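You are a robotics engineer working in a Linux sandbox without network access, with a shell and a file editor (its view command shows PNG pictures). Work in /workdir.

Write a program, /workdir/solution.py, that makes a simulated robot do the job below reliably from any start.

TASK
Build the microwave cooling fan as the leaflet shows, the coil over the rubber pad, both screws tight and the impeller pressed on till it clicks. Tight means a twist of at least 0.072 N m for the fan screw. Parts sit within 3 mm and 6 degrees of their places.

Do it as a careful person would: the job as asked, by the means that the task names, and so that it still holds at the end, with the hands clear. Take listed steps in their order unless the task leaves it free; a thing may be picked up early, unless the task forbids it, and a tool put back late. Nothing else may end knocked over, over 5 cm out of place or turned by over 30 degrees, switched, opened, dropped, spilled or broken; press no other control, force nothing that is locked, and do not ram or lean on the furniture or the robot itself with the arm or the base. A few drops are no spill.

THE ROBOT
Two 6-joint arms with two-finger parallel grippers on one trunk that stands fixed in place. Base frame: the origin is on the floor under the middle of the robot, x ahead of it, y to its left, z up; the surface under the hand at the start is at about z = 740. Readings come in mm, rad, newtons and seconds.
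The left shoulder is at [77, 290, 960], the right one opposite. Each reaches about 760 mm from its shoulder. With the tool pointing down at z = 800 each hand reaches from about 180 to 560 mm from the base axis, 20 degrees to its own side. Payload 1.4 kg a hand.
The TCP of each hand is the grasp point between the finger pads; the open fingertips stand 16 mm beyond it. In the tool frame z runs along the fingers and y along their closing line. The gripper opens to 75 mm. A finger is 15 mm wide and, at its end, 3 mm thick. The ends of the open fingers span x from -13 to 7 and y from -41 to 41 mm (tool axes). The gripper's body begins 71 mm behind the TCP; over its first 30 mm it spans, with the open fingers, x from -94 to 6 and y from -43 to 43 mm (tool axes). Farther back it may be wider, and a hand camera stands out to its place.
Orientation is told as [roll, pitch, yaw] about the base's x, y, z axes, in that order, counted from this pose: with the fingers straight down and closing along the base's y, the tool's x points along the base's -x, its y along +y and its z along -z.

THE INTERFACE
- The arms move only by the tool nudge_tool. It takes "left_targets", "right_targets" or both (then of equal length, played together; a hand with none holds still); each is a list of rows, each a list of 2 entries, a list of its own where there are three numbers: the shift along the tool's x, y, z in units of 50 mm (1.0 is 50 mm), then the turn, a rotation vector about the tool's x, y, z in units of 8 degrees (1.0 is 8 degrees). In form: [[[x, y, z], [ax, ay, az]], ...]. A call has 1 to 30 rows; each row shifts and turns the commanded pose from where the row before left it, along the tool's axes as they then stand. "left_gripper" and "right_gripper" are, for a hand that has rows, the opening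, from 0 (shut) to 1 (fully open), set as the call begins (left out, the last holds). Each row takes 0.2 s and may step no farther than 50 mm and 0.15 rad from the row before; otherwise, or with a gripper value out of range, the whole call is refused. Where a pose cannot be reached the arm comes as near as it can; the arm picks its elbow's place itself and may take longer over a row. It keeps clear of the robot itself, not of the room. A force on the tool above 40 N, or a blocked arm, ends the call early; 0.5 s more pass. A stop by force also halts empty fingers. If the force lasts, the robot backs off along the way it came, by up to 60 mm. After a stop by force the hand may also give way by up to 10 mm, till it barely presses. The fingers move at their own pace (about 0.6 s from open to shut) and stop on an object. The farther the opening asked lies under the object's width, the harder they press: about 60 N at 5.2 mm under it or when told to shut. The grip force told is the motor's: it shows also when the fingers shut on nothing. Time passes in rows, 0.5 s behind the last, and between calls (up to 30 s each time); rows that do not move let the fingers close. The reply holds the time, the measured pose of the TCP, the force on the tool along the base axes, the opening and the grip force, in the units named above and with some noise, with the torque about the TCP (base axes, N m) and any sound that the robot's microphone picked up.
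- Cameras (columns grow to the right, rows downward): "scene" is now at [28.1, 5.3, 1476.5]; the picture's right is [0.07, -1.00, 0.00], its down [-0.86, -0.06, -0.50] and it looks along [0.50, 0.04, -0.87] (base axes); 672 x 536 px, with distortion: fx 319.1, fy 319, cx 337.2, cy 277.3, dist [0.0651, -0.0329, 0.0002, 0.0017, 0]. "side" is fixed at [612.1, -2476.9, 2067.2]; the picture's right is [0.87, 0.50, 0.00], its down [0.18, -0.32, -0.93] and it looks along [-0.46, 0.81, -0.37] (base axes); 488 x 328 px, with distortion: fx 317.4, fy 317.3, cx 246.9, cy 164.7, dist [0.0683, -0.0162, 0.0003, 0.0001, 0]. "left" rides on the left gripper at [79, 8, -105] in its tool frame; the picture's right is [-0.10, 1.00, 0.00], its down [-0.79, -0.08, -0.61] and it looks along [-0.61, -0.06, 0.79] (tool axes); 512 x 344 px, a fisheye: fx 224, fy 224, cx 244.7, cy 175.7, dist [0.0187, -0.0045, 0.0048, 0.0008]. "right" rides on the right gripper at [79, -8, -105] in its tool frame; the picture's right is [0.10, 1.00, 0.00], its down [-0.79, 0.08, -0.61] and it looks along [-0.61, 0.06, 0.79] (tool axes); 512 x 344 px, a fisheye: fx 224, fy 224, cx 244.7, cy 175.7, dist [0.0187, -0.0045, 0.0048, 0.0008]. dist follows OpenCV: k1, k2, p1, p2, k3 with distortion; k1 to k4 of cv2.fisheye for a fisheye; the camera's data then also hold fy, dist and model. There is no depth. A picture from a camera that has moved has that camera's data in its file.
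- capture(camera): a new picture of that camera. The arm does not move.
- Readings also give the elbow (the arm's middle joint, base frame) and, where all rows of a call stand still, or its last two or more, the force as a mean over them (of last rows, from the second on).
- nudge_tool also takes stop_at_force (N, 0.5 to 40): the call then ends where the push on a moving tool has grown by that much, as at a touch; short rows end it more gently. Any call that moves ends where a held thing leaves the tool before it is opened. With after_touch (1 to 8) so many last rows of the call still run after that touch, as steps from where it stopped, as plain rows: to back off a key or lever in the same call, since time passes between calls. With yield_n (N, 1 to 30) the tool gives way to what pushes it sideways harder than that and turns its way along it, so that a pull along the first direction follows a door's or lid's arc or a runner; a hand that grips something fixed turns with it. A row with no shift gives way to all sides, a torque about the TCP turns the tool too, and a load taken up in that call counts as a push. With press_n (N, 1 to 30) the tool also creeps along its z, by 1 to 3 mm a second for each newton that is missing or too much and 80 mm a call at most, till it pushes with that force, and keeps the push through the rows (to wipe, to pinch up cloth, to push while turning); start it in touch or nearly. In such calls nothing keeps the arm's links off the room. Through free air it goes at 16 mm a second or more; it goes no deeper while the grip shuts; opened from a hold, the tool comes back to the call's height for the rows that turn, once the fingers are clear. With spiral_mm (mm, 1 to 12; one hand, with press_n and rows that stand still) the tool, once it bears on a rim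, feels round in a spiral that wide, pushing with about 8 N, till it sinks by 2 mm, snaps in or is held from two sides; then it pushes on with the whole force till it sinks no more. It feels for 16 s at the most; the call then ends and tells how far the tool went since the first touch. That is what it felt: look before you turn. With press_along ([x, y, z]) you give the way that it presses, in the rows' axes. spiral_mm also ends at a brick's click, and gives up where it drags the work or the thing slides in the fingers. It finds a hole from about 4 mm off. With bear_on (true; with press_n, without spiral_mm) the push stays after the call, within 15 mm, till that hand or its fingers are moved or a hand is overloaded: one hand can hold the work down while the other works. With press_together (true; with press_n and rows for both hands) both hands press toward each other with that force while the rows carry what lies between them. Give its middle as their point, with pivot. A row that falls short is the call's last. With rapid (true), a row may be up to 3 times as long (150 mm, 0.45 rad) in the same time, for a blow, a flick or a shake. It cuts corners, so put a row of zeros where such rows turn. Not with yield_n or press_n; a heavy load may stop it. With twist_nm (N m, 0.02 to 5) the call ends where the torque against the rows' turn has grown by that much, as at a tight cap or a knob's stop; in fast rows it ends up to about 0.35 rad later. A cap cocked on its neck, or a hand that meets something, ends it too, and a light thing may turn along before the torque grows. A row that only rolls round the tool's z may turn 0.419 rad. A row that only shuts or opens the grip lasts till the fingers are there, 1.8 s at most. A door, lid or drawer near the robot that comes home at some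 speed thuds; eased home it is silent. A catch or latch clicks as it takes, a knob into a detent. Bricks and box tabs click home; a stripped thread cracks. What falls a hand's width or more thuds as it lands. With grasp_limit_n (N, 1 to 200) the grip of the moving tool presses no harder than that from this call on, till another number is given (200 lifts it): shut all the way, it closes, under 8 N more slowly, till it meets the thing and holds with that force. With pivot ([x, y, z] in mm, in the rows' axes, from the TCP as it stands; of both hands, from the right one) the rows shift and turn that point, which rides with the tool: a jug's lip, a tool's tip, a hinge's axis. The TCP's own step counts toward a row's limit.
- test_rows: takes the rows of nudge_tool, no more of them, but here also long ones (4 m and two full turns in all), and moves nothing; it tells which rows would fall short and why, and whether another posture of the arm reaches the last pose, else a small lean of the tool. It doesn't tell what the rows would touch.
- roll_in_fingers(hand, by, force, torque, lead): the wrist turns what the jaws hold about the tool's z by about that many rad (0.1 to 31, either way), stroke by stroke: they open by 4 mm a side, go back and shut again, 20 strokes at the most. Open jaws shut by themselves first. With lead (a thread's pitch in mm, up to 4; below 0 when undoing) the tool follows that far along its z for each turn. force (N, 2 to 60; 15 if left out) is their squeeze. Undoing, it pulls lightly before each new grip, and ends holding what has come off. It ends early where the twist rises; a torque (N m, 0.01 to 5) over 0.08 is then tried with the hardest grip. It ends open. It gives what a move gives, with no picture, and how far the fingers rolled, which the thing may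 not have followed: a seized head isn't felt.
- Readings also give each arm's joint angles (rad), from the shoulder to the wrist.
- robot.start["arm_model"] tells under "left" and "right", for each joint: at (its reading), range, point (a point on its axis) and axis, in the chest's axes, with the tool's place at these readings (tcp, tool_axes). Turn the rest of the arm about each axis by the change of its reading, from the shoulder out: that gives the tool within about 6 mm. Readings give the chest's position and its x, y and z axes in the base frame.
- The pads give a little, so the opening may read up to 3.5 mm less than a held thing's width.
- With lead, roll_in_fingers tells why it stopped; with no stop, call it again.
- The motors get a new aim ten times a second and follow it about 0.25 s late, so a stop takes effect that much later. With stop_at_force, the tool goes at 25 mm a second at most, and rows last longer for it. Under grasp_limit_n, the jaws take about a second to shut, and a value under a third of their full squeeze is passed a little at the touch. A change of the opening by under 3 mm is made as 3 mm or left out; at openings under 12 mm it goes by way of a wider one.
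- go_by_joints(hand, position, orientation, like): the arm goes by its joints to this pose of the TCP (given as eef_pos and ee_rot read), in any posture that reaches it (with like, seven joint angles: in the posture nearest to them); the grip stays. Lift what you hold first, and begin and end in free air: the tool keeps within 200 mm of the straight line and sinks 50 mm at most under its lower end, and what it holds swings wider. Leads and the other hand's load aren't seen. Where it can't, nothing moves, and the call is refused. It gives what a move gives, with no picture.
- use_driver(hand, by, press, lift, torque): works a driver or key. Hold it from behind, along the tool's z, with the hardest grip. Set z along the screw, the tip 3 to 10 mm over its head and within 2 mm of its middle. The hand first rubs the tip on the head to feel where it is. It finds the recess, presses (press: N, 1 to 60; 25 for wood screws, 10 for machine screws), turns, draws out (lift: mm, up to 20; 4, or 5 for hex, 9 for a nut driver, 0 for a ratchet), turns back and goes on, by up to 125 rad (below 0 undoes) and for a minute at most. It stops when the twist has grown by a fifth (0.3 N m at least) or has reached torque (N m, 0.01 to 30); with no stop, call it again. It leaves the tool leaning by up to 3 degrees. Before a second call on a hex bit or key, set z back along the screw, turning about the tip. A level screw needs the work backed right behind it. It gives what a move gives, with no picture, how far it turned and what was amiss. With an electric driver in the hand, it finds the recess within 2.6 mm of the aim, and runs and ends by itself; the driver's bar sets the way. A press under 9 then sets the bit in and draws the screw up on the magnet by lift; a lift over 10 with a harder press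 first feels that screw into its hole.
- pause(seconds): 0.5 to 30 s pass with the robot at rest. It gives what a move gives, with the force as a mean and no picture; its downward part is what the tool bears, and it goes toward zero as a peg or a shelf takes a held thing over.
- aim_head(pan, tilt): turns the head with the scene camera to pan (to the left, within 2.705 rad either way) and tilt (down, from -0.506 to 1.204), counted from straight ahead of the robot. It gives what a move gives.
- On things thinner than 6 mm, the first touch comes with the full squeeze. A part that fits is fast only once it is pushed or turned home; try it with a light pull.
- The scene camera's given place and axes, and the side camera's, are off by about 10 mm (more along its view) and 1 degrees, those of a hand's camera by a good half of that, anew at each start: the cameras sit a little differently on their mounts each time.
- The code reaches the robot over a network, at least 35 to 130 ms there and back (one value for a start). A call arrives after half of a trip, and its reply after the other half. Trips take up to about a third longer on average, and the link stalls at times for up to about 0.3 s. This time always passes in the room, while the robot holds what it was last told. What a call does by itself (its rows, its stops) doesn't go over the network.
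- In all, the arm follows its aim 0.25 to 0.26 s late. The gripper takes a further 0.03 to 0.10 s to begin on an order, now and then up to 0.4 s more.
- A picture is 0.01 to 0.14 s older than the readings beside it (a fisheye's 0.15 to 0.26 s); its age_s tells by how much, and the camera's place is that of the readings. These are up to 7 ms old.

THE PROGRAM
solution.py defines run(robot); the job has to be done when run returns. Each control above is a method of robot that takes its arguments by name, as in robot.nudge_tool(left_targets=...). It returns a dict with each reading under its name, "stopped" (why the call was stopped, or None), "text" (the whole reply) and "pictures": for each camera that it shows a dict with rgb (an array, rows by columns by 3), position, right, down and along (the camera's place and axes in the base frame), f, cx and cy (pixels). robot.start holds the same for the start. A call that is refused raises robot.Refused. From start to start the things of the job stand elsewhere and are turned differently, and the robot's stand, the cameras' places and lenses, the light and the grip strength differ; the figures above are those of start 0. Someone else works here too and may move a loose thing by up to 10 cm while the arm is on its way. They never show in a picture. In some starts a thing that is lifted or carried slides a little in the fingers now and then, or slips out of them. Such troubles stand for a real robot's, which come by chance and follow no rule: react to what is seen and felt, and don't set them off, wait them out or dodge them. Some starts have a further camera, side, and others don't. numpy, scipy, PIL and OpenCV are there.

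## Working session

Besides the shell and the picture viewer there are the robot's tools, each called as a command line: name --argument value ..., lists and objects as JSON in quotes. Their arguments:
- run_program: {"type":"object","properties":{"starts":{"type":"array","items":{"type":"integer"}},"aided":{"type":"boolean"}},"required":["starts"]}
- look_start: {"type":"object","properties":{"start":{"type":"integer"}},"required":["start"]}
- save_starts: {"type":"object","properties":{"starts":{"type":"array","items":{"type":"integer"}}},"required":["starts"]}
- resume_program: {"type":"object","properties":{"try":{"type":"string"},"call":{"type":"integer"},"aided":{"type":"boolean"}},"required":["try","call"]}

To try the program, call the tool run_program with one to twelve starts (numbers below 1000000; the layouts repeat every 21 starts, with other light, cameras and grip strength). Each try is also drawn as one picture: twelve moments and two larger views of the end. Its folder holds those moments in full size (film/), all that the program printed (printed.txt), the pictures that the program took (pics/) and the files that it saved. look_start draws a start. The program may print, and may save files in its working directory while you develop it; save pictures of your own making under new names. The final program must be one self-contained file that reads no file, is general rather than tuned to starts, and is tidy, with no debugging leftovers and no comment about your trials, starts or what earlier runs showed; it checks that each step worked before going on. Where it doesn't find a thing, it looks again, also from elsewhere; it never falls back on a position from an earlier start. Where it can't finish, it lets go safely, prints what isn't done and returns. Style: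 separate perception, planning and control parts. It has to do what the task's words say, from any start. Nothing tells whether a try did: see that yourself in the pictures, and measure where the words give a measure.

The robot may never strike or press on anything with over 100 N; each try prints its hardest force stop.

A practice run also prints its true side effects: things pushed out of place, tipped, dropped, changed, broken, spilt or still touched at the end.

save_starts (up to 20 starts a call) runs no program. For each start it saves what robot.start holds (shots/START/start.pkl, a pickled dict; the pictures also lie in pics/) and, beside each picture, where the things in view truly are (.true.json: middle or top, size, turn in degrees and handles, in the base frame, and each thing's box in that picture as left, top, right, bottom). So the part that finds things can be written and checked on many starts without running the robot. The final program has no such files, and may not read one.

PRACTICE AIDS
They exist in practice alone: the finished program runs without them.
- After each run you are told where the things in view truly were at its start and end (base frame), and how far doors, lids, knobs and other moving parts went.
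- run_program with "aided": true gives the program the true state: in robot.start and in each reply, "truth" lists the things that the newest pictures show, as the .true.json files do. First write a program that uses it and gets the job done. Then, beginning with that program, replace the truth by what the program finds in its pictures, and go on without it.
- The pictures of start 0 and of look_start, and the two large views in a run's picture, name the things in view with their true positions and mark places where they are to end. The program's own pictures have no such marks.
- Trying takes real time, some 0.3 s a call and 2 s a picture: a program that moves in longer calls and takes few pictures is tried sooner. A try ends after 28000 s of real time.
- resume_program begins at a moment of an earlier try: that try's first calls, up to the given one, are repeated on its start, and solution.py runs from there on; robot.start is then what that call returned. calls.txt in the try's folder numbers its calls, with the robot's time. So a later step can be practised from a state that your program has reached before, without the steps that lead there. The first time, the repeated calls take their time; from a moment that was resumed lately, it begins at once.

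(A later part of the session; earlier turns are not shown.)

```bash
cd /workdir; cat src/60_arm.py
```

```text
# ======================================================================
# Control: the arm
# ======================================================================

class Dropped(Failed):
    """What the hand held has left it."""


class Slack:
    """Learns how far each joint's command has to lead the joint: friction, sag and the load's weight."""

    STIFFNESS = np.array([80.0, 80.0, 80.0, 10.0, 10.0, 10.0])
    NOISE = np.array([2.5, 4.0, 5.0, 4.0, 2.0, 2.0]) * 1e-3

    def __init__(self, kinematics):
        self.kinematics = kinematics
        self.state = np.r_[0, -4, -2, 0, 0, 0, 10, 27, 18, 22, 20, 19, 0] * 1e-3
        self.covariance = np.diag(np.r_[1.5, 4, 4, 3, 2, 2, 1.5, 3, 3, 3, 2, 2, 0] ** 2 * 1e-6)

    def _terms(self, q, sense):
        weight = 9.81e-3 * self.kinematics.jacobian(q)[2] / self.STIFFNESS
        friction = np.ones(6)
        friction[1] += 0.06 * (self.kinematics.gravity_torques(q)[1] - 8)
        return np.c_[np.eye(6), np.diag(sense * friction), weight]

    def lead(self, q, sense=0.0):
        return self._terms(q, sense) @ self.state

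    def friction(self, q):
        return self.lead(q, np.ones(6)) - self.lead(q)

    def learn(self, q, sense, lead):
        terms = self._terms(q, sense)[sense != 0]
        if len(terms):
            self.covariance[:6, :6] += np.diag((0.15 * self.NOISE) ** 2)
            spread = terms @ self.covariance @ terms.T + np.diag(self.NOISE[sense != 0] ** 2)
            bound = 2.5 * np.sqrt(np.diag(spread))
            gain = self.covariance @ terms.T @ np.linalg.inv(spread)
            self.state = self.state + gain @ np.clip(lead[sense != 0] - terms @ self.state, -bound, bound)
            self.covariance = self.covariance - gain @ terms @ self.covariance

    def carry(self, mass):
        self.state[12] = mass
        self.covariance[12] = self.covariance[:, 12] = 0
        self.covariance[12, 12] = (0.3 * mass) ** 2


class Arm:
    """Moves one hand along paths of true poses."""

    ROW_MM, ROW_RAD, MOST_ROWS = 50.0, np.radians(8), 30
    LONGEST_MM, LONGEST_RAD = 48.0, 0.145
    SMALLEST_MOVE = 0.002
    TRIM_NOISE = np.array([0, 0, 0, 3.5, 2.0, 2.0]) * 1e-3
    LASH = np.array([1.5, 0.01, 0.01, 0.5, 0.8, 0.7]) * 1e-3
    WIND_UP = np.array([0.15, 0.05, 0.06, 0.06, 0.08, 0.07])

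    def __init__(self, robot, side):
        self.robot, self.side = robot, side
        self.kinematics = Kinematics(side, robot.start)
        self.slack = Slack(self.kinematics)
        self.trim_lead = np.array([0, 0, 0, 11.0, 6.0, 7.5]) * 1e-3
        self.in_step = False
        self.heard = ""
        self.aim = self._pose_in(robot.start)
        self.motors, self.sense = self.kinematics.solve(self.aim)[0], np.zeros(6)
        self._read(robot.start)
        view = robot.start["pictures"][side]
        axes = Rotation.from_matrix(np.array([view["right"], view["down"], view["along"]]).T).as_matrix()
        self.calibration = Calibration(self.kinematics, inverse(self.aim) @ pose(axes, view["position"]))

    @property
    def tool(self):
        return self.calibration.tool(self.joints)

    def _pose_in(self, reply):
        axes = Rotation.from_euler("xyz", reply[self.side + "_ee_rot"]).as_matrix()
        return pose(axes, reply[self.side + "_eef_pos"]) @ TOOL_DOWN

    def _read(self, reply):
        self.reply = reply
        self.opening = reply[self.side + "_gripper_width"]
        self.squeeze = reply[self.side + "_gripper_force"]
        angles = self.kinematics.own_angles(np.array(reply[self.side + "_joint angles"])[Kinematics.REAL_JOINTS])
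        motors = self.kinematics.refine(angles, self._pose_in(reply))
        self.sense = np.clip(self.sense + (motors - self.motors) / self.LASH, -1, 1)
        self.motors = motors
        strain = np.clip(self.kinematics.solve(self.aim)[0] - motors, -0.08, 0.08)
        self.joints = motors - self.LASH * self.sense - self.WIND_UP * strain

    def photograph(self):
        return Picture(self.robot.capture(camera=self.side)["pictures"][self.side], self)

    def rows(self, aims):
        rows = []
        for aim in aims:
            twist = to_twist(inverse(self.aim) @ aim)
            count = int(max(norm(twist[:3]) / self.LONGEST_MM, norm(twist[3:]) / self.LONGEST_RAD)) + 1
            for stop in [blend(self.aim, aim, (i + 1) / count) for i in range(count)]:
                twist = to_twist(inverse(self.aim) @ stop)
                rows.append([(twist[:3] / self.ROW_MM).tolist(), (twist[3:] / self.ROW_RAD).tolist()])
                self.aim = stop
        return rows

    def command(self, joint_rows, opening=None, **options):
        """Sends joint commands, one for each row."""
        rows = self.rows(self.kinematics.forward(np.array(joint_rows)))
        if opening is not None:
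            options[self.side + "_gripper"] = float(np.clip(opening / Hand.FULL_OPENING, 0, 1))
        for first in range(0, len(rows), self.MOST_ROWS):
            reply = self.robot.nudge_tool(**{self.side + "_targets": rows[first:first + self.MOST_ROWS]}, **options)
            self.heard += reply["text"]
            if reply["stopped"] or "out of reach" in reply["text"]:
                self.aim, self.in_step = self._pose_in(reply), False
                self._read(reply)
                raise Failed(f"the {self.side} arm was stopped: {reply['stopped'] or 'out of reach'}")
            self._read(reply)

    def resynchronise(self):
        """Gives an absolute command, so that the commanded pose is known. The hand must be in free air."""
        if not self.in_step:
            aim = self.kinematics.forward(self.joints)
            angles = Rotation.from_matrix((aim @ TOOL_DOWN)[:3, :3]).as_euler("xyz")
            reply = self.robot.go_by_joints(hand=self.side, position=aim[:3, 3].tolist(), orientation=angles.tolist())
            self.aim, self.in_step = aim, True
            self._read(reply)

    def _timed(self, path, speed):
        """Joint positions along a path, one for each row, slower toward both its ends."""
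        tools = self.kinematics.forward(path)
        turns = norm(rotation_vector(tools[:-1, :3, :3].swapaxes(1, 2) @ tools[1:, :3, :3]))
        along = np.r_[0, np.cumsum(np.maximum(norm(np.diff(tools[:, :3, 3], axis=0)), 330 * turns))]
        marks = np.linspace(0, along[-1], 200)
        speeds = np.minimum(speed, np.minimum(45 + 3.5 * marks, 18 + 4 * marks[::-1]))
        times = np.r_[0, np.cumsum(np.diff(marks) / speeds[1:])]
        stops = np.interp(np.linspace(0, times[-1], 2 + int(times[-1] / 0.2))[1:], times, marks)
        return np.stack([np.interp(stops, along, angles) for angles in path.T], -1)

    def follow(self, path, speed=225.0, press=0.0, free=True, wait=0, **options):
        """Follows a path of joint angles, leading each joint by its friction.

        The hand first waits for some rows, and at the end the shoulder pushes on downward by press (mm).
        """
        reached, sense, travelled = self.joints, np.zeros(6), np.zeros(6)
        commands = []
        for q in self._timed(np.vstack([reached, path]), speed):
            way = np.where(np.abs(q - reached) > self.SMALLEST_MOVE, np.sign(q - reached), sense)
            step = np.where(way * (q - reached) > 0, q - reached, 0)
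            reached, travelled, sense = reached + step, np.where(way == sense, travelled, 0) + step, way
            commands.append(reached + self.slack.lead(q, sense))
        first = np.sign(np.round((commands[0] - self.joints - self.slack.lead(self.joints)) / 0.01))
        start = [self.joints + self.slack.lead(self.joints, share * first) for share in [0.0] * wait + [0.7]]
        end = [commands[-1], reached + self.slack.lead(reached)]
        if press:
            end = [commands[-1] + self._lowering(press / 2)] + [self._pressing(reached, press)] * 2
        self.command(start + commands + end, **options)
        if free and not press:
            self.slack.learn(reached, sense * (np.abs(travelled) > 0.012), commands[-1] - self.joints)

    def line_to(self, goal, start=None):
        path = straight(self.calibration, self.tool if start is None else start, goal)
        if path is None:
            raise Failed(f"the {self.side} arm cannot reach along that line")
        return path

    def glide(self, goal, speed=120.0, **options):
        self.follow(self.line_to(goal), speed, **options)

    def grip(self, opening, **options):
        """Shuts or opens the fingers, the arm's command staying as it is."""
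        self.command([self.kinematics.solve(self.aim)[0]], opening, **options)

    def _lowering(self, depth):
        """The turn of the shoulder that lowers the hand by this much."""
        return SHOULDER * depth / -self.kinematics.jacobian(self.joints)[2, 1]

    def _yielding(self, q, force):
        """How far the joints give under a force that the fingertips exert."""
        return self.kinematics.jacobian(q, apply(self.kinematics.forward(q), Hand.PAD))[:3].T @ force * 1e-3 / Slack.STIFFNESS

    def _pressing(self, q, depth):
        """The command that presses down by the shoulder while friction keeps the other joints still."""
        lowering = self._lowering(depth)
        braced = self._yielding(q, -UP)
        bound = 0.6 * self.slack.friction(q)
        return q + self.slack.lead(q, SHOULDER) + lowering + np.clip(braced * lowering[1] / braced[1], -bound, bound) * (1 - SHOULDER)

    def _lowered_to(self, point, height):
        """The joint angles at which the shoulder alone has brought a point of the hand to this height."""
        q = self.joints
        for _ in range(3):
            place = apply(self.calibration.tool(q), point)
            q = q + SHOULDER * (height - place[2]) / self.kinematics.jacobian(q, place)[2, 1]
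        return q

    def hover_for(self, goal, gap):
        """The pose from which the shoulder alone lowers the hand to the goal."""
        q, _ = self.calibration.joints(goal)
        return self.calibration.tool(q + SHOULDER * gap / self.kinematics.jacobian(q)[2, 1])

    def trim(self, goal, point, tolerance, span=0.0, tries=3):
        """Corrects with the wrist where a point of the hand will come down. The span (mm) weighs the turn."""
        target = apply(goal, point)
        weights = np.array([1, 1, 0, 9, 9, span])
        for attempt in range(tries + 1):
            q = self._lowered_to(point, target[2])
            tool = self.calibration.tool(q)
            error = weights * np.r_[target - apply(tool, point), rotation_vector(goal[:3, :3] @ tool[:3, :3].T)]
            self.miss = norm(error[[0, 1, 5]])
            if self.miss < tolerance or attempt == tries:
                return self.miss
            effects = self.kinematics.jacobian(q, target)
            effects = weights[:, None] * (effects - np.outer(effects[:, 1], effects[2] / effects[2, 1]))
            steps = [np.linalg.solve(e.T @ e + np.diag([1, 1, 1, 1, 1, 60.0]), e.T @ error)
                     for e in (effects * np.r_[0, 0, 0, used] for used in itertools.product((0, 1), repeat=3))]
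            self._step_wrist(min(steps[1:], key=lambda step: norm(error - effects @ step) ** 2 + 60 * step[5] ** 2
                                 + (norm(effects.T) ** 2) @ (self.TRIM_NOISE * (step != 0)) ** 2))

    def _step_wrist(self, step):
        """Lands wrist joints finely: each backs off and then comes to its goal in one short stroke."""
        q, used = self.joints, 1.0 * (step != 0)
        back = q + step - 0.018 * used + self.slack.lead(q, -used)
        stroke = q + step + self.slack.lead(q, used) + self.trim_lead * used
        self.command([back] * (2 if np.abs(step).max() < 0.03 else 3) + [stroke, q + step + self.slack.lead(q)])
        self.trim_lead += 0.3 * used * np.clip(q + step - self.joints, -0.008, 0.008)

    def dip(self, point, height, press):
        """Lowers a point of the hand to this height by the shoulder alone, and presses on by some mm."""
        q, end = self.joints, self._pressing(self._lowered_to(point, height), press)
        start = q + self.slack.lead(q, SHOULDER)
        self.command([start + share * (end - start) for share in (0.15, 0.45, 0.75, 1, 1)])

    def rub(self, strength=3.0):
        """Keeps pressing while it pushes sideways all round, ever harder, till the part finds its guide."""
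        pressing = self.kinematics.solve(self.aim)[0]
        angles, forces = np.arange(14) * 1.87, np.linspace(1.2, strength, 14)
        self.command([pressing + self._yielding(self.joints, force * np.array([np.cos(a), np.sin(a), 0])) * (1, 0, 1, 1, 1, 6)
                      for a, force in zip(angles, forces)] + [pressing])

    def push(self, force, rows=5):
        """Presses straight down with this force (N)."""
        q, start = self.joints, self.kinematics.solve(self.aim)[0]
        yielding = self._yielding(q, -force * UP)
        end = q + self.slack.lead(q, np.clip(yielding / self.slack.friction(q), -1, 1) * (SHOULDER + 0.5 * (1 - SHOULDER))) + yielding
        self.command(np.linspace(start, end, rows + 1)[1:])

    def ease(self, rows=2):
        """Takes the strain off the arm where it is."""
        self.command(np.linspace(self.kinematics.solve(self.aim)[0], self.joints + self.slack.lead(self.joints), rows + 1)[1:])
```

```bash
cd /workdir; cat dev/rec.py dev/xp.py dev/tools.py dev/load.py dev/e8.py; cat mont.py
```

```text
import pickle as _pickle
np.set_printoptions(precision=2,suppress=True,linewidth=170)
class Recorder:
    def __init__(s,robot): s._r=robot; s.start=robot.start; s.Refused=robot.Refused; s.log=[]; s.truth=robot.start.get('truth')
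    def __getattr__(s,name):
        def call(**k):
            r=getattr(s._r,name)(**k); s.log.append((name,k,r))
            if r.get('truth'): s.truth=r['truth']
            return r
        return call
    def save(s): _pickle.dump((s.start,s.log),open('log.pkl','wb'))
def true_things(truth,name):
    truth=truth['things'] if isinstance(truth,dict) else truth
    return [planar(*t['centre'][:2],np.radians(t['yaw'])) for t in truth if t['name']==name]
_out=[]
def say(*a):
    if not _out: _out.append(open('say.txt','w'))
    print(*a,file=_out[0],flush=True)
def locate(pic,shape,guess,wide):
    s=Sight(pic,shape,pic.camera,[(Hand.shape(round(pic.opening)),pic.tool)])
    if wide:
        steps=lattice(2.,40,40,0); best=(0,None)
        for yaw in np.arange(-.15,.16,.05):
            for dz in(-10,0,10):
                f=moved(guess,(0,0,dz))@turn(2,yaw); sc=scan(s,f,steps,1.8)
                if sc.max()>best[0]: best=(sc.max(),moved(f,steps[sc.argmax()]))
        guess=best[1]
    return fit_pose([s],guess,[15,15,15,.08,.08,.08],(8,6,4,3,2,2,1.5,1.5))
def view_pose(arm,target,rng):
    for _ in range(3000):
        a=np.arctan2(*(target[:2]-arm.kinematics.root[:2])[::-1]); M=tool_pose([0,0,0],a+rng.uniform(-1.3,1.3),rng.uniform(-.6,.35))@turn(0,rng.uniform(-.3,.3))
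        ray=unit(np.array([rng.uniform(-.35,.0),rng.uniform(-.25,.25),1])); eye=np.array([79,0,-105.])
        M=moved(M,target-M[:3,:3]@(eye+ray*rng.uniform(240,330)))
        if arm.calibration.joints(M)[1]>.15 and apply(M,Hand.cloud(75))[:,2].min()>855 and apply(M,Hand.cloud(75))[:,0].max()<600 and M[1,3]*(1 if arm.side=='left' else -1)>-130: return M
def park(a): a.swing(tool_pose([250,400*(1 if a.side=='left' else -1),930]))
def dev_setup(robot,n=7,sides=SIDES):
    rng=np.random.default_rng(1); arms={h:Arm(robot,h) for h in SIDES}; B=true_things(robot.truth,'fan base')[0]; shape=base_shape(); S=[]
    for h,a in arms.items():
        a.resynchronise(); park(a)
        if h not in sides: continue
        p1=a.photograph(); a.grip(35); p2=a.photograph(); a.calibration.find_mount([p1,p2])
    for h,a in arms.items():
        if h not in sides: continue
        for i in range(n):
            a.swing(view_pose(a,B[:3,3]+[0,0,20],rng),opening=75); p=a.photograph(); f=locate(p,shape,B,i<3)
            i==n-1 and say(h,'q %.2f n %d'%(f.quality,f.count),to_twist(inverse(B)@f.frame)*[1,1,1,1e3,1e3,1e3])
            if f.quality>.55 and f.count>60: S.append((p,inverse(p.camera)@f.frame,f.covariance)); B,rms=calibrate(S,B)
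        say('rms',rms); park(a)
    return arms,B
class _P(_pickle.Pickler):
    def persistent_id(s,o):
        if isinstance(o,Recorder): return 'robot'
        if isinstance(o,type) and globals().get(o.__name__) is o and o.__module__==Recorder.__module__: return o.__name__
        if 'PARTS' in globals() and isinstance(o,Part): return 'part:'+o.name
    def reducer_override(s,o):
        if type(o).__module__==Recorder.__module__ and not isinstance(o,type) and hasattr(o,'__dict__') and not callable(o):
            return _copyreg._reconstructor,(type(o),object,None),{k:v for k,v in vars(o).items() if k not in('smooth','colours','hand_mask')}
        return NotImplemented
import copyreg as _copyreg
def checkpoint(robot,name,state):
    _P(open(f'ck_{name}.pkl','wb')).dump(state); say('CHECKPOINT',name,'call',len(robot.log))
def restore(robot,path):
    class U(_pickle.Unpickler):
        def persistent_load(s,i): return robot if i=='robot' else PARTS[i[5:]] if i.startswith('part:') else globals()[i]
    return U(open(path,'rb')).load()

import os as _os
def claim():
    """index of this process among the parallel runs of one build"""
    for i in range(99):
        try: _os.mkdir(f'/workdir/claims/{i}'); return i
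        except FileExistsError: pass
def brief(r): return [l for l in r['text'].split('\n') if not l.startswith(('left','right','chest','head','t:'))]
def truly(robot,name,near=None):
    L=[t for t in robot.truth if t['name']==name]
    if near is not None: L.sort(key=lambda t:norm(np.array(t['centre'][:2])-near[:2])); L=L[:1]
    return [(t['centre'],t['yaw'],t.get('tilt')) for t in L]
OUT=[]
def see(a,sh,G,spread,wide=10,tag=''):
    p=a.photograph(); s=Sight(p,sh,p.camera,[(Hand.shape(round(p.opening)),p.tool)]); st=lattice(1.,wide,wide,0); f=fit_pose([s],moved(G,st[scan(s,G,st).argmax()]),spread); OUT.append((s,f.frame))
    say(' see',tag,'q %.2f'%f.quality,f.frame[:3,3],'in tool',(inverse(p.tool)@f.frame)[:3,3],'tool',p.tool[:3,3]); return f.frame
def see_base(a,B,screens=[]):
    p=a.photograph(); s=Sight(p,SHAPES['base'],p.camera,[(Hand.shape(round(p.opening)),p.tool)]+[(sh,p.tool@H) for sh,H in screens]); f=fit_pose([s],B,[5,5,5,.02,.02,.02],(6,4,3,2,2,1.5)); OUT.append((s,f.frame))
    say(' base q %.2f'%f.quality,to_twist(inverse(B)@f.frame)*[1,1,1,1e3,1e3,1e3]); return f.frame
def bearing(a,p): return np.arctan2(*(p[:2]-a.kinematics.root[:2])[::-1])
def jointmove(a,steps,n=3,extra=None):
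    """moves only the joints with non-zero steps"""
    q=a.joints; s=np.sign(steps); mid=q+a.slack.lead(q); e=0 if extra is None else extra
    a.command([q+a.slack.lead(q,s*.8)]+[q+steps*k+a.slack.lead(q,s)+e for k in np.linspace(0,1,n+1)[1:]]+[q+steps+a.slack.lead(q,s)+e])
def aimq(a,tip,target,use=[3,4]):
    q=a.joints.copy()
    for _ in range(3):
        P=apply(a.calibration.tool(q),tip); J=a.kinematics.jacobian(q,P)[:3][:,[1]+use]; q[[1]+use]+=np.linalg.solve(J,target-P)
    return q
BIAS=np.zeros(6)
def trim(a,tip,target,tol=.3,tries=6,use=[3,4]):
    log=[]
    for i in range(tries+1):
        g=aimq(a,tip,target,use); q=a.joints; d=g-q; d[1]=0; lever=norm(a.kinematics.jacobian(q,target)[:3].T); bad=np.abs(d)*lever>tol; log.append((d*lever)[use])
        if not bad.any() or i==tries: break
        g=np.where(bad,g,q); back=q+bad*(np.minimum(d,0)-.018); s=bad*1.
        r=[back+a.slack.lead(q,-s)]*2+[g+a.slack.lead(q,s)+BIAS*bad]*3+[g+a.slack.lead(q)]
        a.command(r); BIAS[bad]+=.6*(g-a.joints)[bad]
    say('  trim',' '.join('(%.1f %.1f)'%tuple(l) for l in log))
def peck(a,tip,target,over=8,more=[]):
    q=a.joints; d=np.zeros(6); d[1]=aimq(a,tip,target)[1]-q[1]; s=np.sign(d); o=s*over/abs(a.kinematics.jacobian(q,target)[2,1]); L=a.slack.lead(q,s)
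    a.command([q+L+(d+o)*k for k in(.1,.4,.7,1,1)]+[q+L+d+o+m for m in more])
    return apply(a.tool,tip)-target
def pick_ring(a,sh,G,yaw,force,opening=40,pitch=0,shut=0):
    def grasp(G,dz): return moved(tool_pose(G[:3,3],yaw,pitch),(0,0,dz))@shift(0,0,-16)
    a.swing(grasp(G,110),opening=opening); a.glide(grasp(G,30)); G=see(a,sh,G,[9,9,2,.001,.001,.001])
    a.glide(grasp(G,10),speed=60); tip=np.array([0,0,16.]); trim(a,tip,G[:3,3]+[0,0,2],1.,2); say(' touch',peck(a,tip,G[:3,3]+[0,0,2],10))
    G=see(a,sh,G,[9,9,2,.001,.001,.001],4); H=inverse(a.tool)@G; eye=a.calibration.mount[:3,3]; H=moved(H,(H[:3,3]-eye)*(TIPZ-H[2,3])/(H[2,3]-eye[2])); H[1,3]=0; a.grip(shut,5,grasp_limit_n=force)
    a.glide(moved(a.tool,(0,0,100))); say(' held',a.opening,a.squeeze,H[:3,3]); see(a,sh,a.tool@H,[3,3,.1,.001,.001,.001],0); return H
TIPZ=17.
def shove(a,q,point,F):
    J=a.kinematics.jacobian(q,point)[:3]; t=J.T@F*1e-3/Slack.STIFFNESS; return t
import pickle,glob,sys,time
from types import SimpleNamespace as NS
from mont import mont
np.set_printoptions(precision=2,suppress=True,linewidth=170)
def draw(items,scale=4,pad=12,size=None,gamma=.7,flip=True):
    """items: (sight, frame)"""
    pts=[s.edges(M)[1:] for s,M in items]; rgb=items[0][0].picture.rgb
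    A=np.vstack([p for p,_ in pts]+[np.empty((0,2))])
    if not len(A): A=np.array([[0,0],[512,344]])
    lo=np.maximum(A.min(0)-pad,0).astype(int); hi=np.minimum(A.max(0)+pad,[512,344]).astype(int)
    if size: scale=size/(hi-lo).max()
    im=cv2.resize((255*(rgb[lo[1]:hi[1],lo[0]:hi[0],::-1]/255.)**gamma).astype(np.uint8),None,fx=scale,fy=scale,interpolation=cv2.INTER_CUBIC)
    for (px,n),col in zip(pts,[(0,255,0),(255,0,255),(255,255,0),(0,0,255)]*9):
        for p,m in zip((px-lo+.5)*scale-.5,n):
            t=np.array([m[1],-m[0]])*1.5; cv2.line(im,tuple(np.rint((p-t)*8).astype(int)),tuple(np.rint((p+t)*8).astype(int)),col,1,cv2.LINE_AA,3)
    return np.ascontiguousarray(im[::-1,::-1]) if flip else im
def bundle(groups,make,d,keys,iters=4,sig=1.5,reaches=(3,2,1.5)):
    """groups: list of dict(sights=[(picture,camera,arg,screens)],frame,expected,spread); make(d,arg)->Shape"""
    d0=dict(d)
    for it in range(iters):
        H=np.eye(len(keys))/sig**2; b=-np.array([d[k]-d0[k] for k in keys])/sig**2; Q=[]; cache={}
        def shapes(arg):
            if arg not in cache: cache[arg]=[make(d,arg)]+[make({**d,k:d[k]+1e-4},arg) for k in keys]
            return cache[arg]
        for g in groups:
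            S=[Sight(p,shapes(a)[0],c,sc) for p,c,a,sc in g['sights']]; f=fit_pose(S,g['frame'],g['spread'],reaches,g['expected']); g['frame']=M=f.frame; g['fit']=f; g['S']=S; Q.append(f.quality)
            AA=[];BB=[];rr=[];ww=[]
            for s,(p,c,a,sc) in zip(S,g['sights']):
                T=inverse(c)@M; eye=inverse(T)[:3,3]; P,px,n=s.edges(M)
                if not len(P): continue
                allp=s.shape.edges(eye)[0]; idx=norm(allp[None]-P[:,None]).argmin(1)
                A=[]
                for x in shapes(a)[1:]:
                    e=x.edges(eye)[0]; A.append(((p.project(apply(T,e[idx]))-px)*n).sum(1)/1e-4 if len(e)==len(allp) else np.zeros(len(idx)))
                B,r,w=s.linearised(M,2); AA.append(np.array(A).T);BB.append(B);rr.append(r);ww.append(w/(1+(r/.7)**2)*2)
            if not AA: continue
            A,B,r,w=map(np.concatenate,(AA,BB,rr,ww)); Pr=np.diag(1/np.array(g['spread'],float)**2); dr=to_twist(inverse(g['expected'])@M)
            Hb=np.linalg.inv(B.T@(B*w[:,None])+Pr); C=A.T@(B*w[:,None])
            H+=A.T@(A*w[:,None])-C@Hb@C.T; b+=A.T@(w*r)-C@Hb@(B.T@(w*r)-Pr@dr)
        for k,dx in zip(keys,np.linalg.solve(H,b)): d[k]+=dx
    sd=np.sqrt(np.diag(np.linalg.inv(H)))
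    print('quality %.2f'%np.mean(Q),' '.join('%s=%.2f(%.2f)'%(k,d[k],s) for k,s in zip(keys,sd)))
    return d
import runpy,sys
exec(open('/workdir/solution.py').read())
if 'Recorder' not in globals(): exec(open('/workdir/dev/rec.py').read())
exec(open('/workdir/dev/tools.py').read())
def runlog(run): return pickle.load(open(glob.glob(f'/workdir/runs/{run}*')[0]+'/log.pkl','rb'))
def ck(run,name): return restore(None,glob.glob(f'/workdir/runs/{run}*')[0]+f'/ck_{name}.pkl')
def x_land(robot):
    a=Arm(robot,'right'); a.resynchronise(); rng=np.random.default_rng(0); a.swing(tool_pose([380,-120,850],-.7)); q0=a.joints; s=np.array([0,0,0,1,1,1.]); R={}
    for i in range(14):
        for name in 'ABCDEF':
            q=a.joints; g=q*(1-s)+s*(q0+rng.uniform(-.008,.008,6)); P,M,Z=[a.slack.lead(q0,k*s) for k in(1,-1,0)]
            rows={'A':[g-.018*s+M]*2+[g+P]*3,'B':[g-.018*s+M]*2+[g+P]*1,'C':[g-.03*s+M]*2+[g-.015*s+P]+[g+P]*3,'D':[g-.012*s+M]+[g+P]*2,'E':[g+(P if k%2 else M)*f+Z*(1-f) for k,f in enumerate((2,1.7,1.4,1.2,1.1,1.,.9))],'F':[g-.04*s+M]*2+[g+P]*3}[name]
            a.command(rows+[g+Z]); R.setdefault(name,[]).append((a.joints-g)[3:]*1e3)
    for k,v in R.items(): say(k,np.mean(v,0),np.std(v,0))
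    R=[]
    for i in range(30):
        q=a.joints; d=rng.uniform(.002,.016,6)*np.sign(q0-q)*s; a.command([q+d+a.slack.lead(q0,np.sign(d))]*3+[q+d+a.slack.lead(q0)]); R.append(np.c_[np.abs(d),(a.joints-q)*np.sign(d)][3:]*1e3)
    R=np.array(R)
    for j in range(3): say('direct',j,' '.join('%.0f>%.0f'%tuple(r) for r in sorted(R[:,j].tolist())))
def x_base(robot):
    arms,B=dev_setup(robot,6,['right']); a=arms['right']; post=apply(B,[POST_X,MOTOR_Y,72]); yaw=bearing(a,post)-.3
    T=tool_pose(post+[0,0,-25],yaw,-.2); a.swing(moved(T,(0,0,70)),opening=30); B1=see_base(a,B); T=moved(T,B1[:3,3]-B[:3,3]); a.glide(T,speed=80); a.grip(0,5); say(a.opening,a.squeeze,truly(robot,'fan base')); see_base(a,B1)
    a.glide(moved(a.tool,(0,0,40)),speed=40,free=False,relax=False); say('lift',a.tool[:3,3]-T[:3,3],a.reply['right_ft_force'],a.error*1e3); see_base(a,B1); say(truly(robot,'fan base'))
    a.glide(moved(T,(0,0,-10)),speed=40,free=False); a.glide(turn(2,0)@moved(T,(0,70,0))@turn(2,.7),speed=40,free=False,relax=False); say('drag',a.tool[:3,3]-T[:3,3],a.reply['right_ft_force'],a.error*1e3); see_base(a,B1); say(truly(robot,'fan base'))
    a.grip(40); a.glide(moved(a.tool,(0,0,80)))
def x_ring(robot,kind,mode):
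    arms,B=dev_setup(robot,6,['right']); a=arms['right']; sh=SHAPES[kind]; rng=np.random.default_rng()
    G=true_things(robot.start['truth'],'brass spacer' if kind=='spacer' else 'rubber grommet')[0]; G=moved(G,B[:3,3]-true_things(robot.start['truth'],'fan base')[0][:3,3])
    H=pick_ring(a,sh,G,bearing(a,G[:3,3])-1.0,200 if kind=='spacer' else 3); tip=H[:3,3]
    post=apply(B,[POST_X,MOTOR_Y,72]); yaw=bearing(a,post)-1.3; tilt=-.17 if mode=='hook' else 0
    def over(post,dz,tilt=tilt):
        T=tool_pose([0,0,0],yaw,tilt); return moved(T,post+[0,0,dz]-apply(T,tip))
    a.swing(over(post,30)); X=over(post,0,0)[:3,0]; Y=over(post,0,0)[:3,1]; loc=lambda e:np.array([e@X,e@Y,e[2]])
    for i in range(12):
        a.glide(over(post,7),speed=60); B1=see_base(a,B,[(sh,H)]); post=apply(B1,[POST_X,MOTOR_Y,72])
        if mode=='hook':
            off=rng.uniform(-1,1,2)*(i>0); trim(a,tip,post+X*(2+off[0])+Y*off[1],.5,2,[4,5]); q=a.joints; e0=loc(apply(a.calibration.tool(np.r_[q[0],aimq(a,tip,post)[1],q[2:]]),tip)-post)
            t=shove(a,q,post,-X*2.2); t[3:5]+=(a.slack.lead(q,np.clip(t/.02,-1,1))-a.slack.lead(q))[3:5]
            e1=loc(peck(a,tip,post,7,[t*.5,t*.8,t,t])); see_base(a,B1,[(sh,H)])
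            P=apply(a.tool,tip); a.glide(over(P,-14,0),speed=40,free=False,relax=False); e2=loc(apply(a.tool,tip)-post); say('HOOK from',e0,'pushed',e1,'end',e2,'IN' if e2[2]<-6 else '--')
        else:
            off=rng.uniform(-1,1,2)*[1.2,.6]*(i>0); trim(a,tip,post+X*off[0]+Y*off[1],.4,2,[4,5]); q=a.joints; e0=loc(apply(a.calibration.tool(np.r_[q[0],aimq(a,tip,post)[1],q[2:]]),tip)-post)
            e1=loc(peck(a,tip,post,13 if kind=='spacer' else 9)); see_base(a,B1,[(sh,H)]); e2=e1
            if e1[2]>-3.5:
                c=a.kinematics.solve(a.aim)[0]; W=[]
                for k in range(14):
                    F=(X*np.cos(k*np.pi/2+.3*k)+Y*np.sin(k*np.pi/2+.3*k))*(1.2+.13*k); W.append(c+shove(a,q,post,F)*[1,0,1,1,1,6])
                a.command(W+[c]); e2=loc(apply(a.tool,tip)-post)
            say('PECK from',e0,'landed',e1,'IN' if e1[2]<-3.5 else '--','wiggled',e2,'IN' if e2[2]<-3.5 else '--')
        a.glide(moved(a.tool,(0,0,post[2]+22-apply(a.tool,tip)[2])),speed=50,free=False)
    say(truly(robot,'fan base'),a.opening,a.squeeze); see(a,sh,a.tool@H,[3,3,.3,.1,.1,.001],0)
def run(robot):
    robot=Recorder(robot)
    try:
        k=claim(); say('EXPERIMENT',k)
        [lambda:x_land(robot),lambda:x_base(robot),lambda:x_ring(robot,'spacer','hook'),lambda:x_ring(robot,'spacer','peck'),lambda:x_ring(robot,'grommet','peck'),lambda:x_ring(robot,'grommet','hook')][k]()
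    finally:
        robot.save(); checkpoint(robot,'out',OUT)
import sys,cv2,numpy as np
# usage: mont.py out scale cols rot files...
def mont(out,files,scale=1,cols=2,rot=False,crop=None):
    ims=[]
    for f in files:
        im=cv2.imread(f) if isinstance(f,str) else f
        if crop: im=im[crop[1]:crop[3],crop[0]:crop[2]]
        if rot: im=im[::-1,::-1]
        im=cv2.resize(im,None,fx=scale,fy=scale,interpolation=cv2.INTER_CUBIC)
        if isinstance(f,str): cv2.putText(im,f.split('/')[-1],(5,18),0,.6,(0,0,255),2)
        ims.append(im)
    h=max(i.shape[0] for i in ims);w=max(i.shape[1] for i in ims)
    ims=[cv2.copyMakeBorder(i,0,h-i.shape[0],0,w-i.shape[1],0) for i in ims]
    while len(ims)%cols: ims.append(ims[0]*0)
    cv2.imwrite(out,np.vstack([np.hstack(ims[i:i+cols]) for i in range(0,len(ims),cols)]))
if __name__=='__main__': mont(sys.argv[1],sys.argv[5:],float(sys.argv[2]),int(sys.argv[3]),int(sys.argv[4]))
```

View /workdir/start0/pics/000_scene.png

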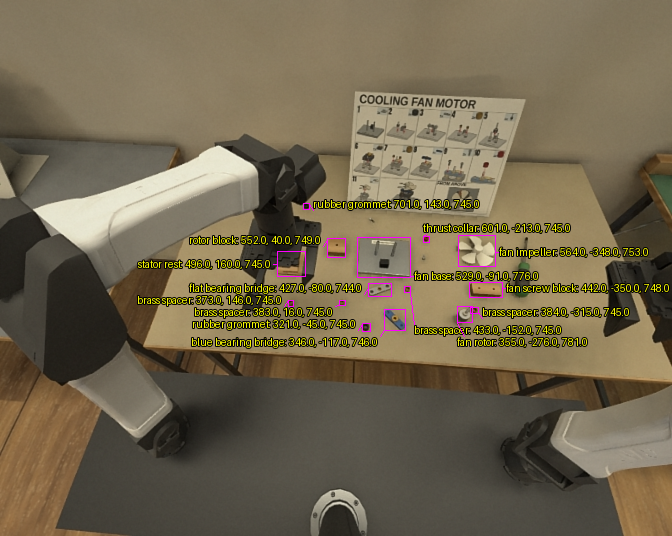

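View /workdir/v/lay0.png

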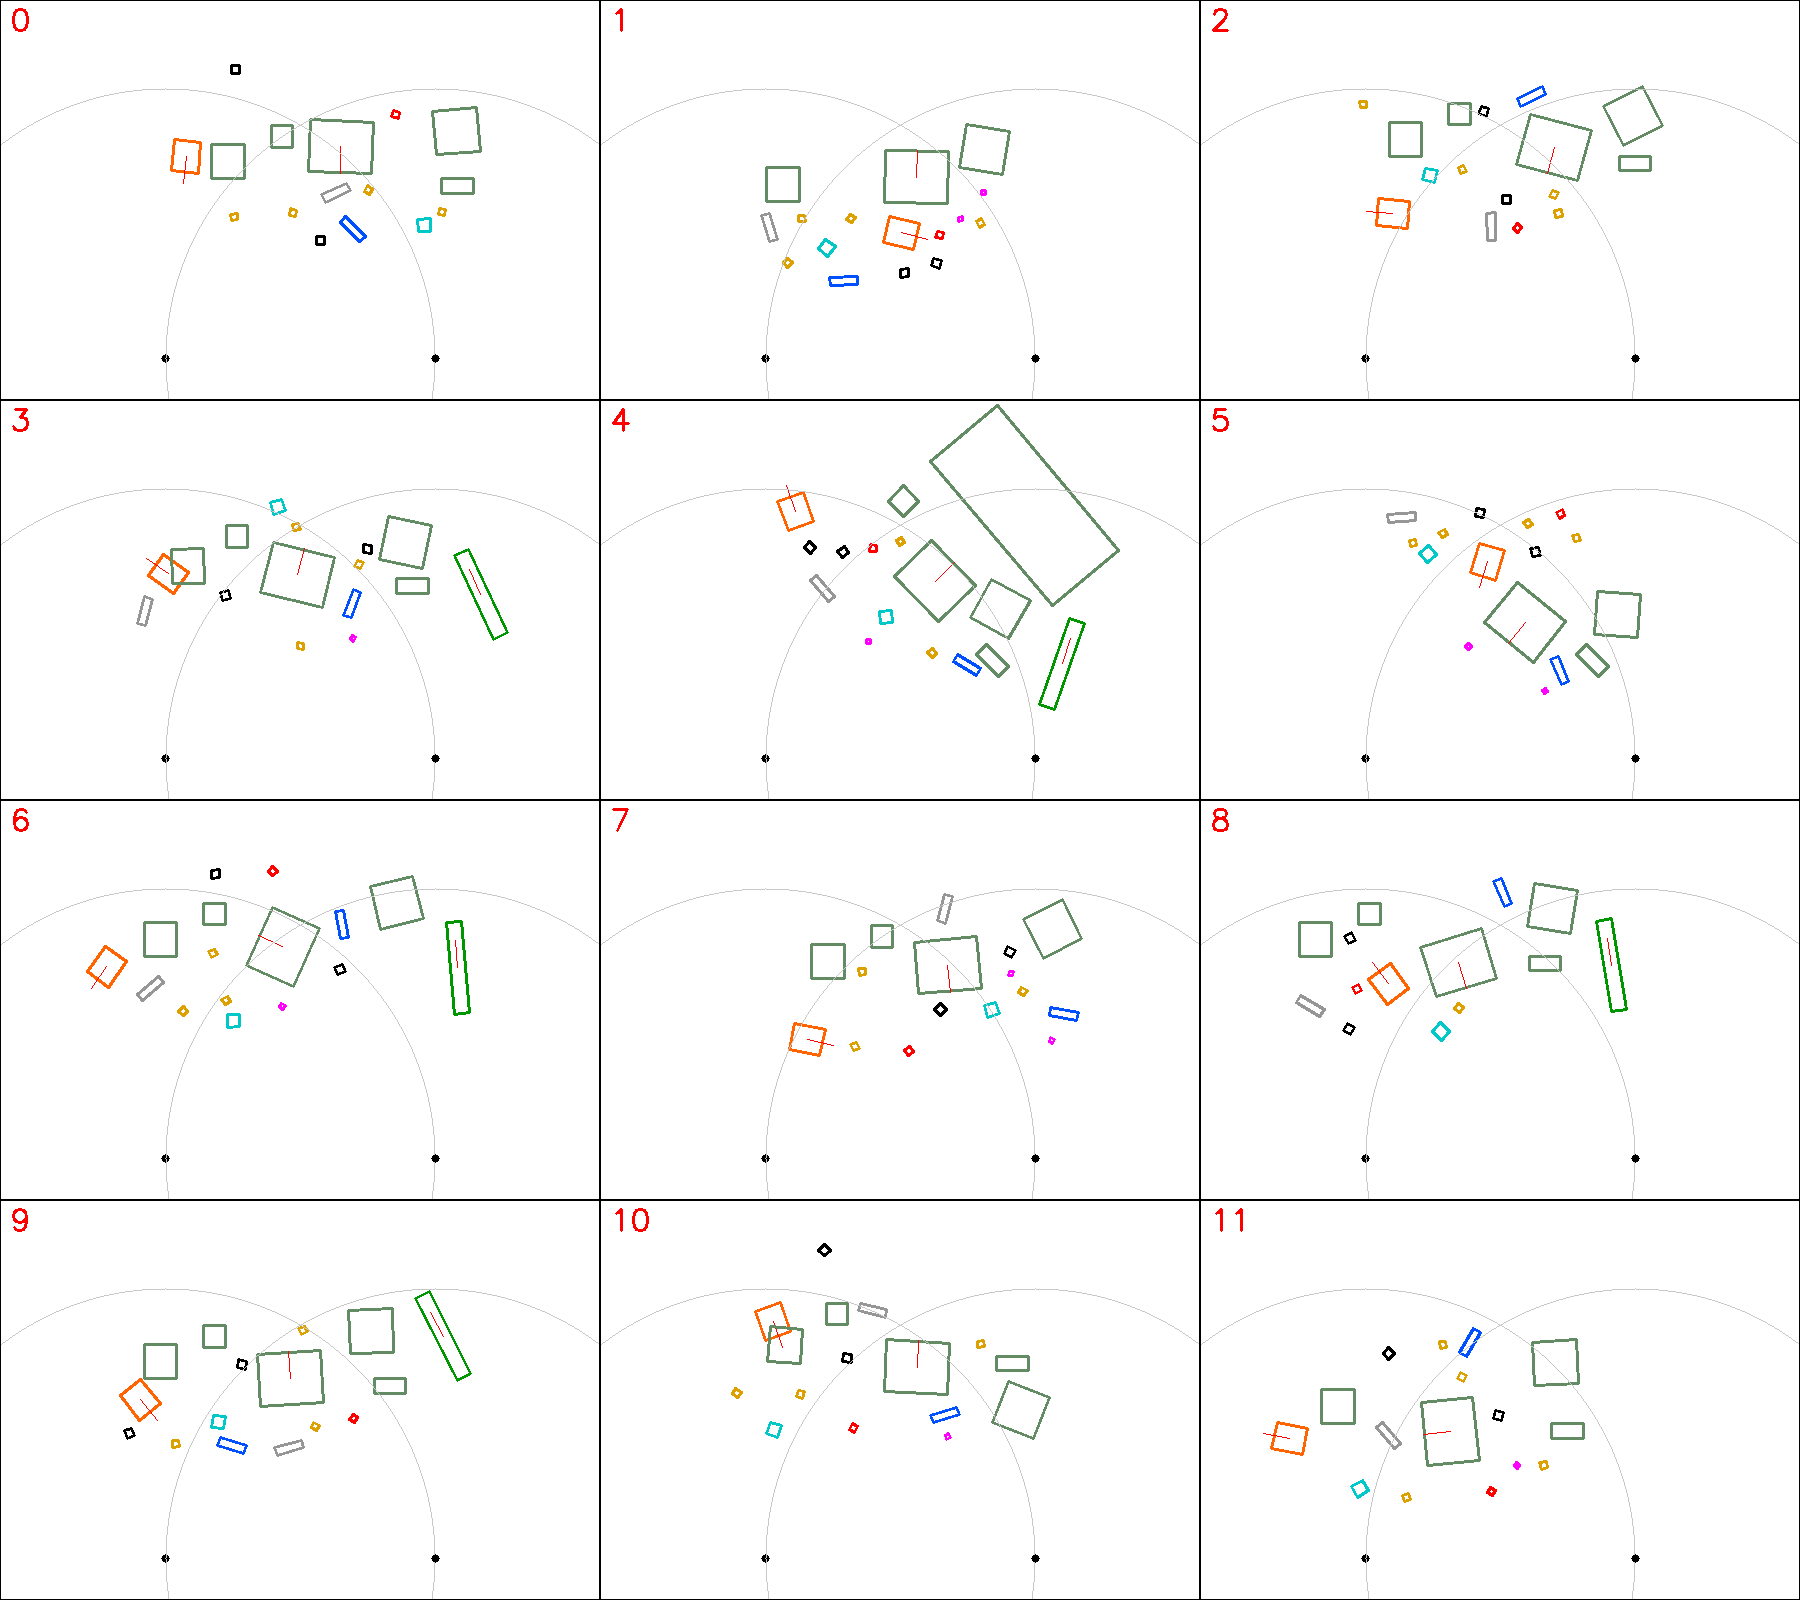

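```bash
cd /workdir; ls v | head -100; ls runs; ls shots/1 shots/1/pics; python - <<'E'
import pickle
s=pickle.load(open('shots/1/start.pkl','rb'))
print(s.keys()); print(s['text'][:1500])
import json,glob
f=glob.glob('shots/1/pics/*scene.true.json')[0]
print(open(f).read()[:1500])
E
```

```text
a.png
b.png
lay0.png
lay1.png
m0.png
m12.png
m16.png
m4.png
m8.png
002_start1
004_start0
005_start0
006_start0
006_start1
006_start11
006_start13
007_start0
007_start7
008_start1
008_start11
009_start1
010_start1
011_start1
012_start1
013_start1
014_start1
015_start106
015_start127
015_start22
015_start43
015_start64
015_start85
shots/1:
pics
start.pkl

shots/1/pics:
000_left.json
000_left.png
000_left.true.json
000_right.json
000_right.png
000_right.true.json
000_scene.json
000_scene.png
000_scene.true.json
000_side.json
000_side.png
000_side.true.json
dict_keys(['stopped', 'text', 't', 'left_eef_pos', 'left_ee_rot', 'left_ft_force', 'left_moment', 'left_gripper_width', 'left_gripper_force', 'left_joint angles', 'left_elbow', 'right_eef_pos', 'right_ee_rot', 'right_ft_force', 'right_moment', 'right_gripper_width', 'right_gripper_force', 'right_joint angles', 'right_elbow', 'chest position', 'chest axes', 'head pan, tilt', 'pictures', 'arm_model'])
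t: 0.0
left_eef_pos: [304.2, 133.9, 967.5]
left_ee_rot: [-0.026, -0.011, -0.016]
left_ft_force: [0.6, 0.1, -0.3]
left_moment: [0.0, 0.04, 0.01]
left_gripper_width: 75.1
left_gripper_force: 0.1
left_joint angles: [0.515, 0.211, 0.0, 1.639, 1.269, 1.553, 0.499]
left_elbow: [125.9, 263.1, 1218.1]
right_eef_pos: [274.6, -446.0, 990.6]
right_ee_rot: [-0.009, 0.012, -0.014]
right_ft_force: [1.3, 0.7, -0.6]
right_moment: [-0.03, -0.01, 0.0]
right_gripper_width: 75.1
right_gripper_force: 0.0
right_joint angles: [-0.508, 0.101, 0.0, 1.679, 1.368, 1.583, -0.494]
right_elbow: [101.0, -323.1, 1223.1]
chest position: [-0.1, -0.0, 959.9]
chest axes: [[1.0, -0.0004, 0.0], [0.0004, 1.0, 0.0], [0.0, 0.0, 1.0]]
head pan, tilt: [0.002, 1.105]
{"time_s": 0.0, "things": [{"name": "fan base", "centre": [462.0, -37.0, 776.0], "size": [140.0, 115.0, 72.0], "yaw": -91.0, "tilt": 0, "foot_top_z": [740.0, 812.0], "box": [321, 244, 370, 279]}, {"name": "rubber grommet", "centre": [271.0, -81.0, 745.0], "size": [18.0, 18.0, 10.0], "yaw": -16.0, "tilt": 0, "foot_top_z": [740.0, 750.0], "box": [360, 319, 367, 326]}, {"name": "brass spacer", "centre": [360.0, -179.0, 745.0], "size": [14.0, 14.0, 10.0], "yaw": -62.0, "tilt": 0, "foot_top_z": [740.0, 750.0]}, {"name": "brass spacer", "centre": [370.0, 218.0, 745.0], "size": [14.0, 14.0, 10.0], "yaw": 91.0, "tilt": 0, "foot_top_z": [740.0, 750.0]}, {"name": "rubber grommet", "centre": [249.0, -10.0, 745.0], "size": [18.0, 18.0, 10.0], "yaw": -174.0, "tilt": 0, "foot_top_z": [740.0, 750.0], "box": [334, 327, 340, 335]}, {"name": "brass spacer", "centre": [370.0, 108.0, 745.0], "size": [14.0, 14.0, 10.0], "yaw": 52.0, "tilt": 0, "foot_top_z": [740.0, 750.0]}, {"name": "brass spacer", "centre": [272.0, 249.0, 745.0], "size": [14.0, 14.0, 10.0], "yaw": 45.0,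 "tilt": 0, "foot_top_z": [740.0, 750.0]}, {"name": "flat bearing bridge", "centre": [350.0, 290.0, 744.0], "size": [61.0, 18.0, 8.0], "yaw": -164.0, "tilt": 0, "foot_top_z": [740.0, 748.0], "box": [224, 286, 234, 308]}, {"name": "fan rotor", "centre": [305.0, 163.0, 781.0], "size": [27.0, 27.0, 82.0], "yaw": 53.0, "tilt": 0, "foot_top_z": [740.0, 821.0], "box": [266, 300, 277, 314]}, {"name": "fan stator", "centre": [338.0, -3.0,
```

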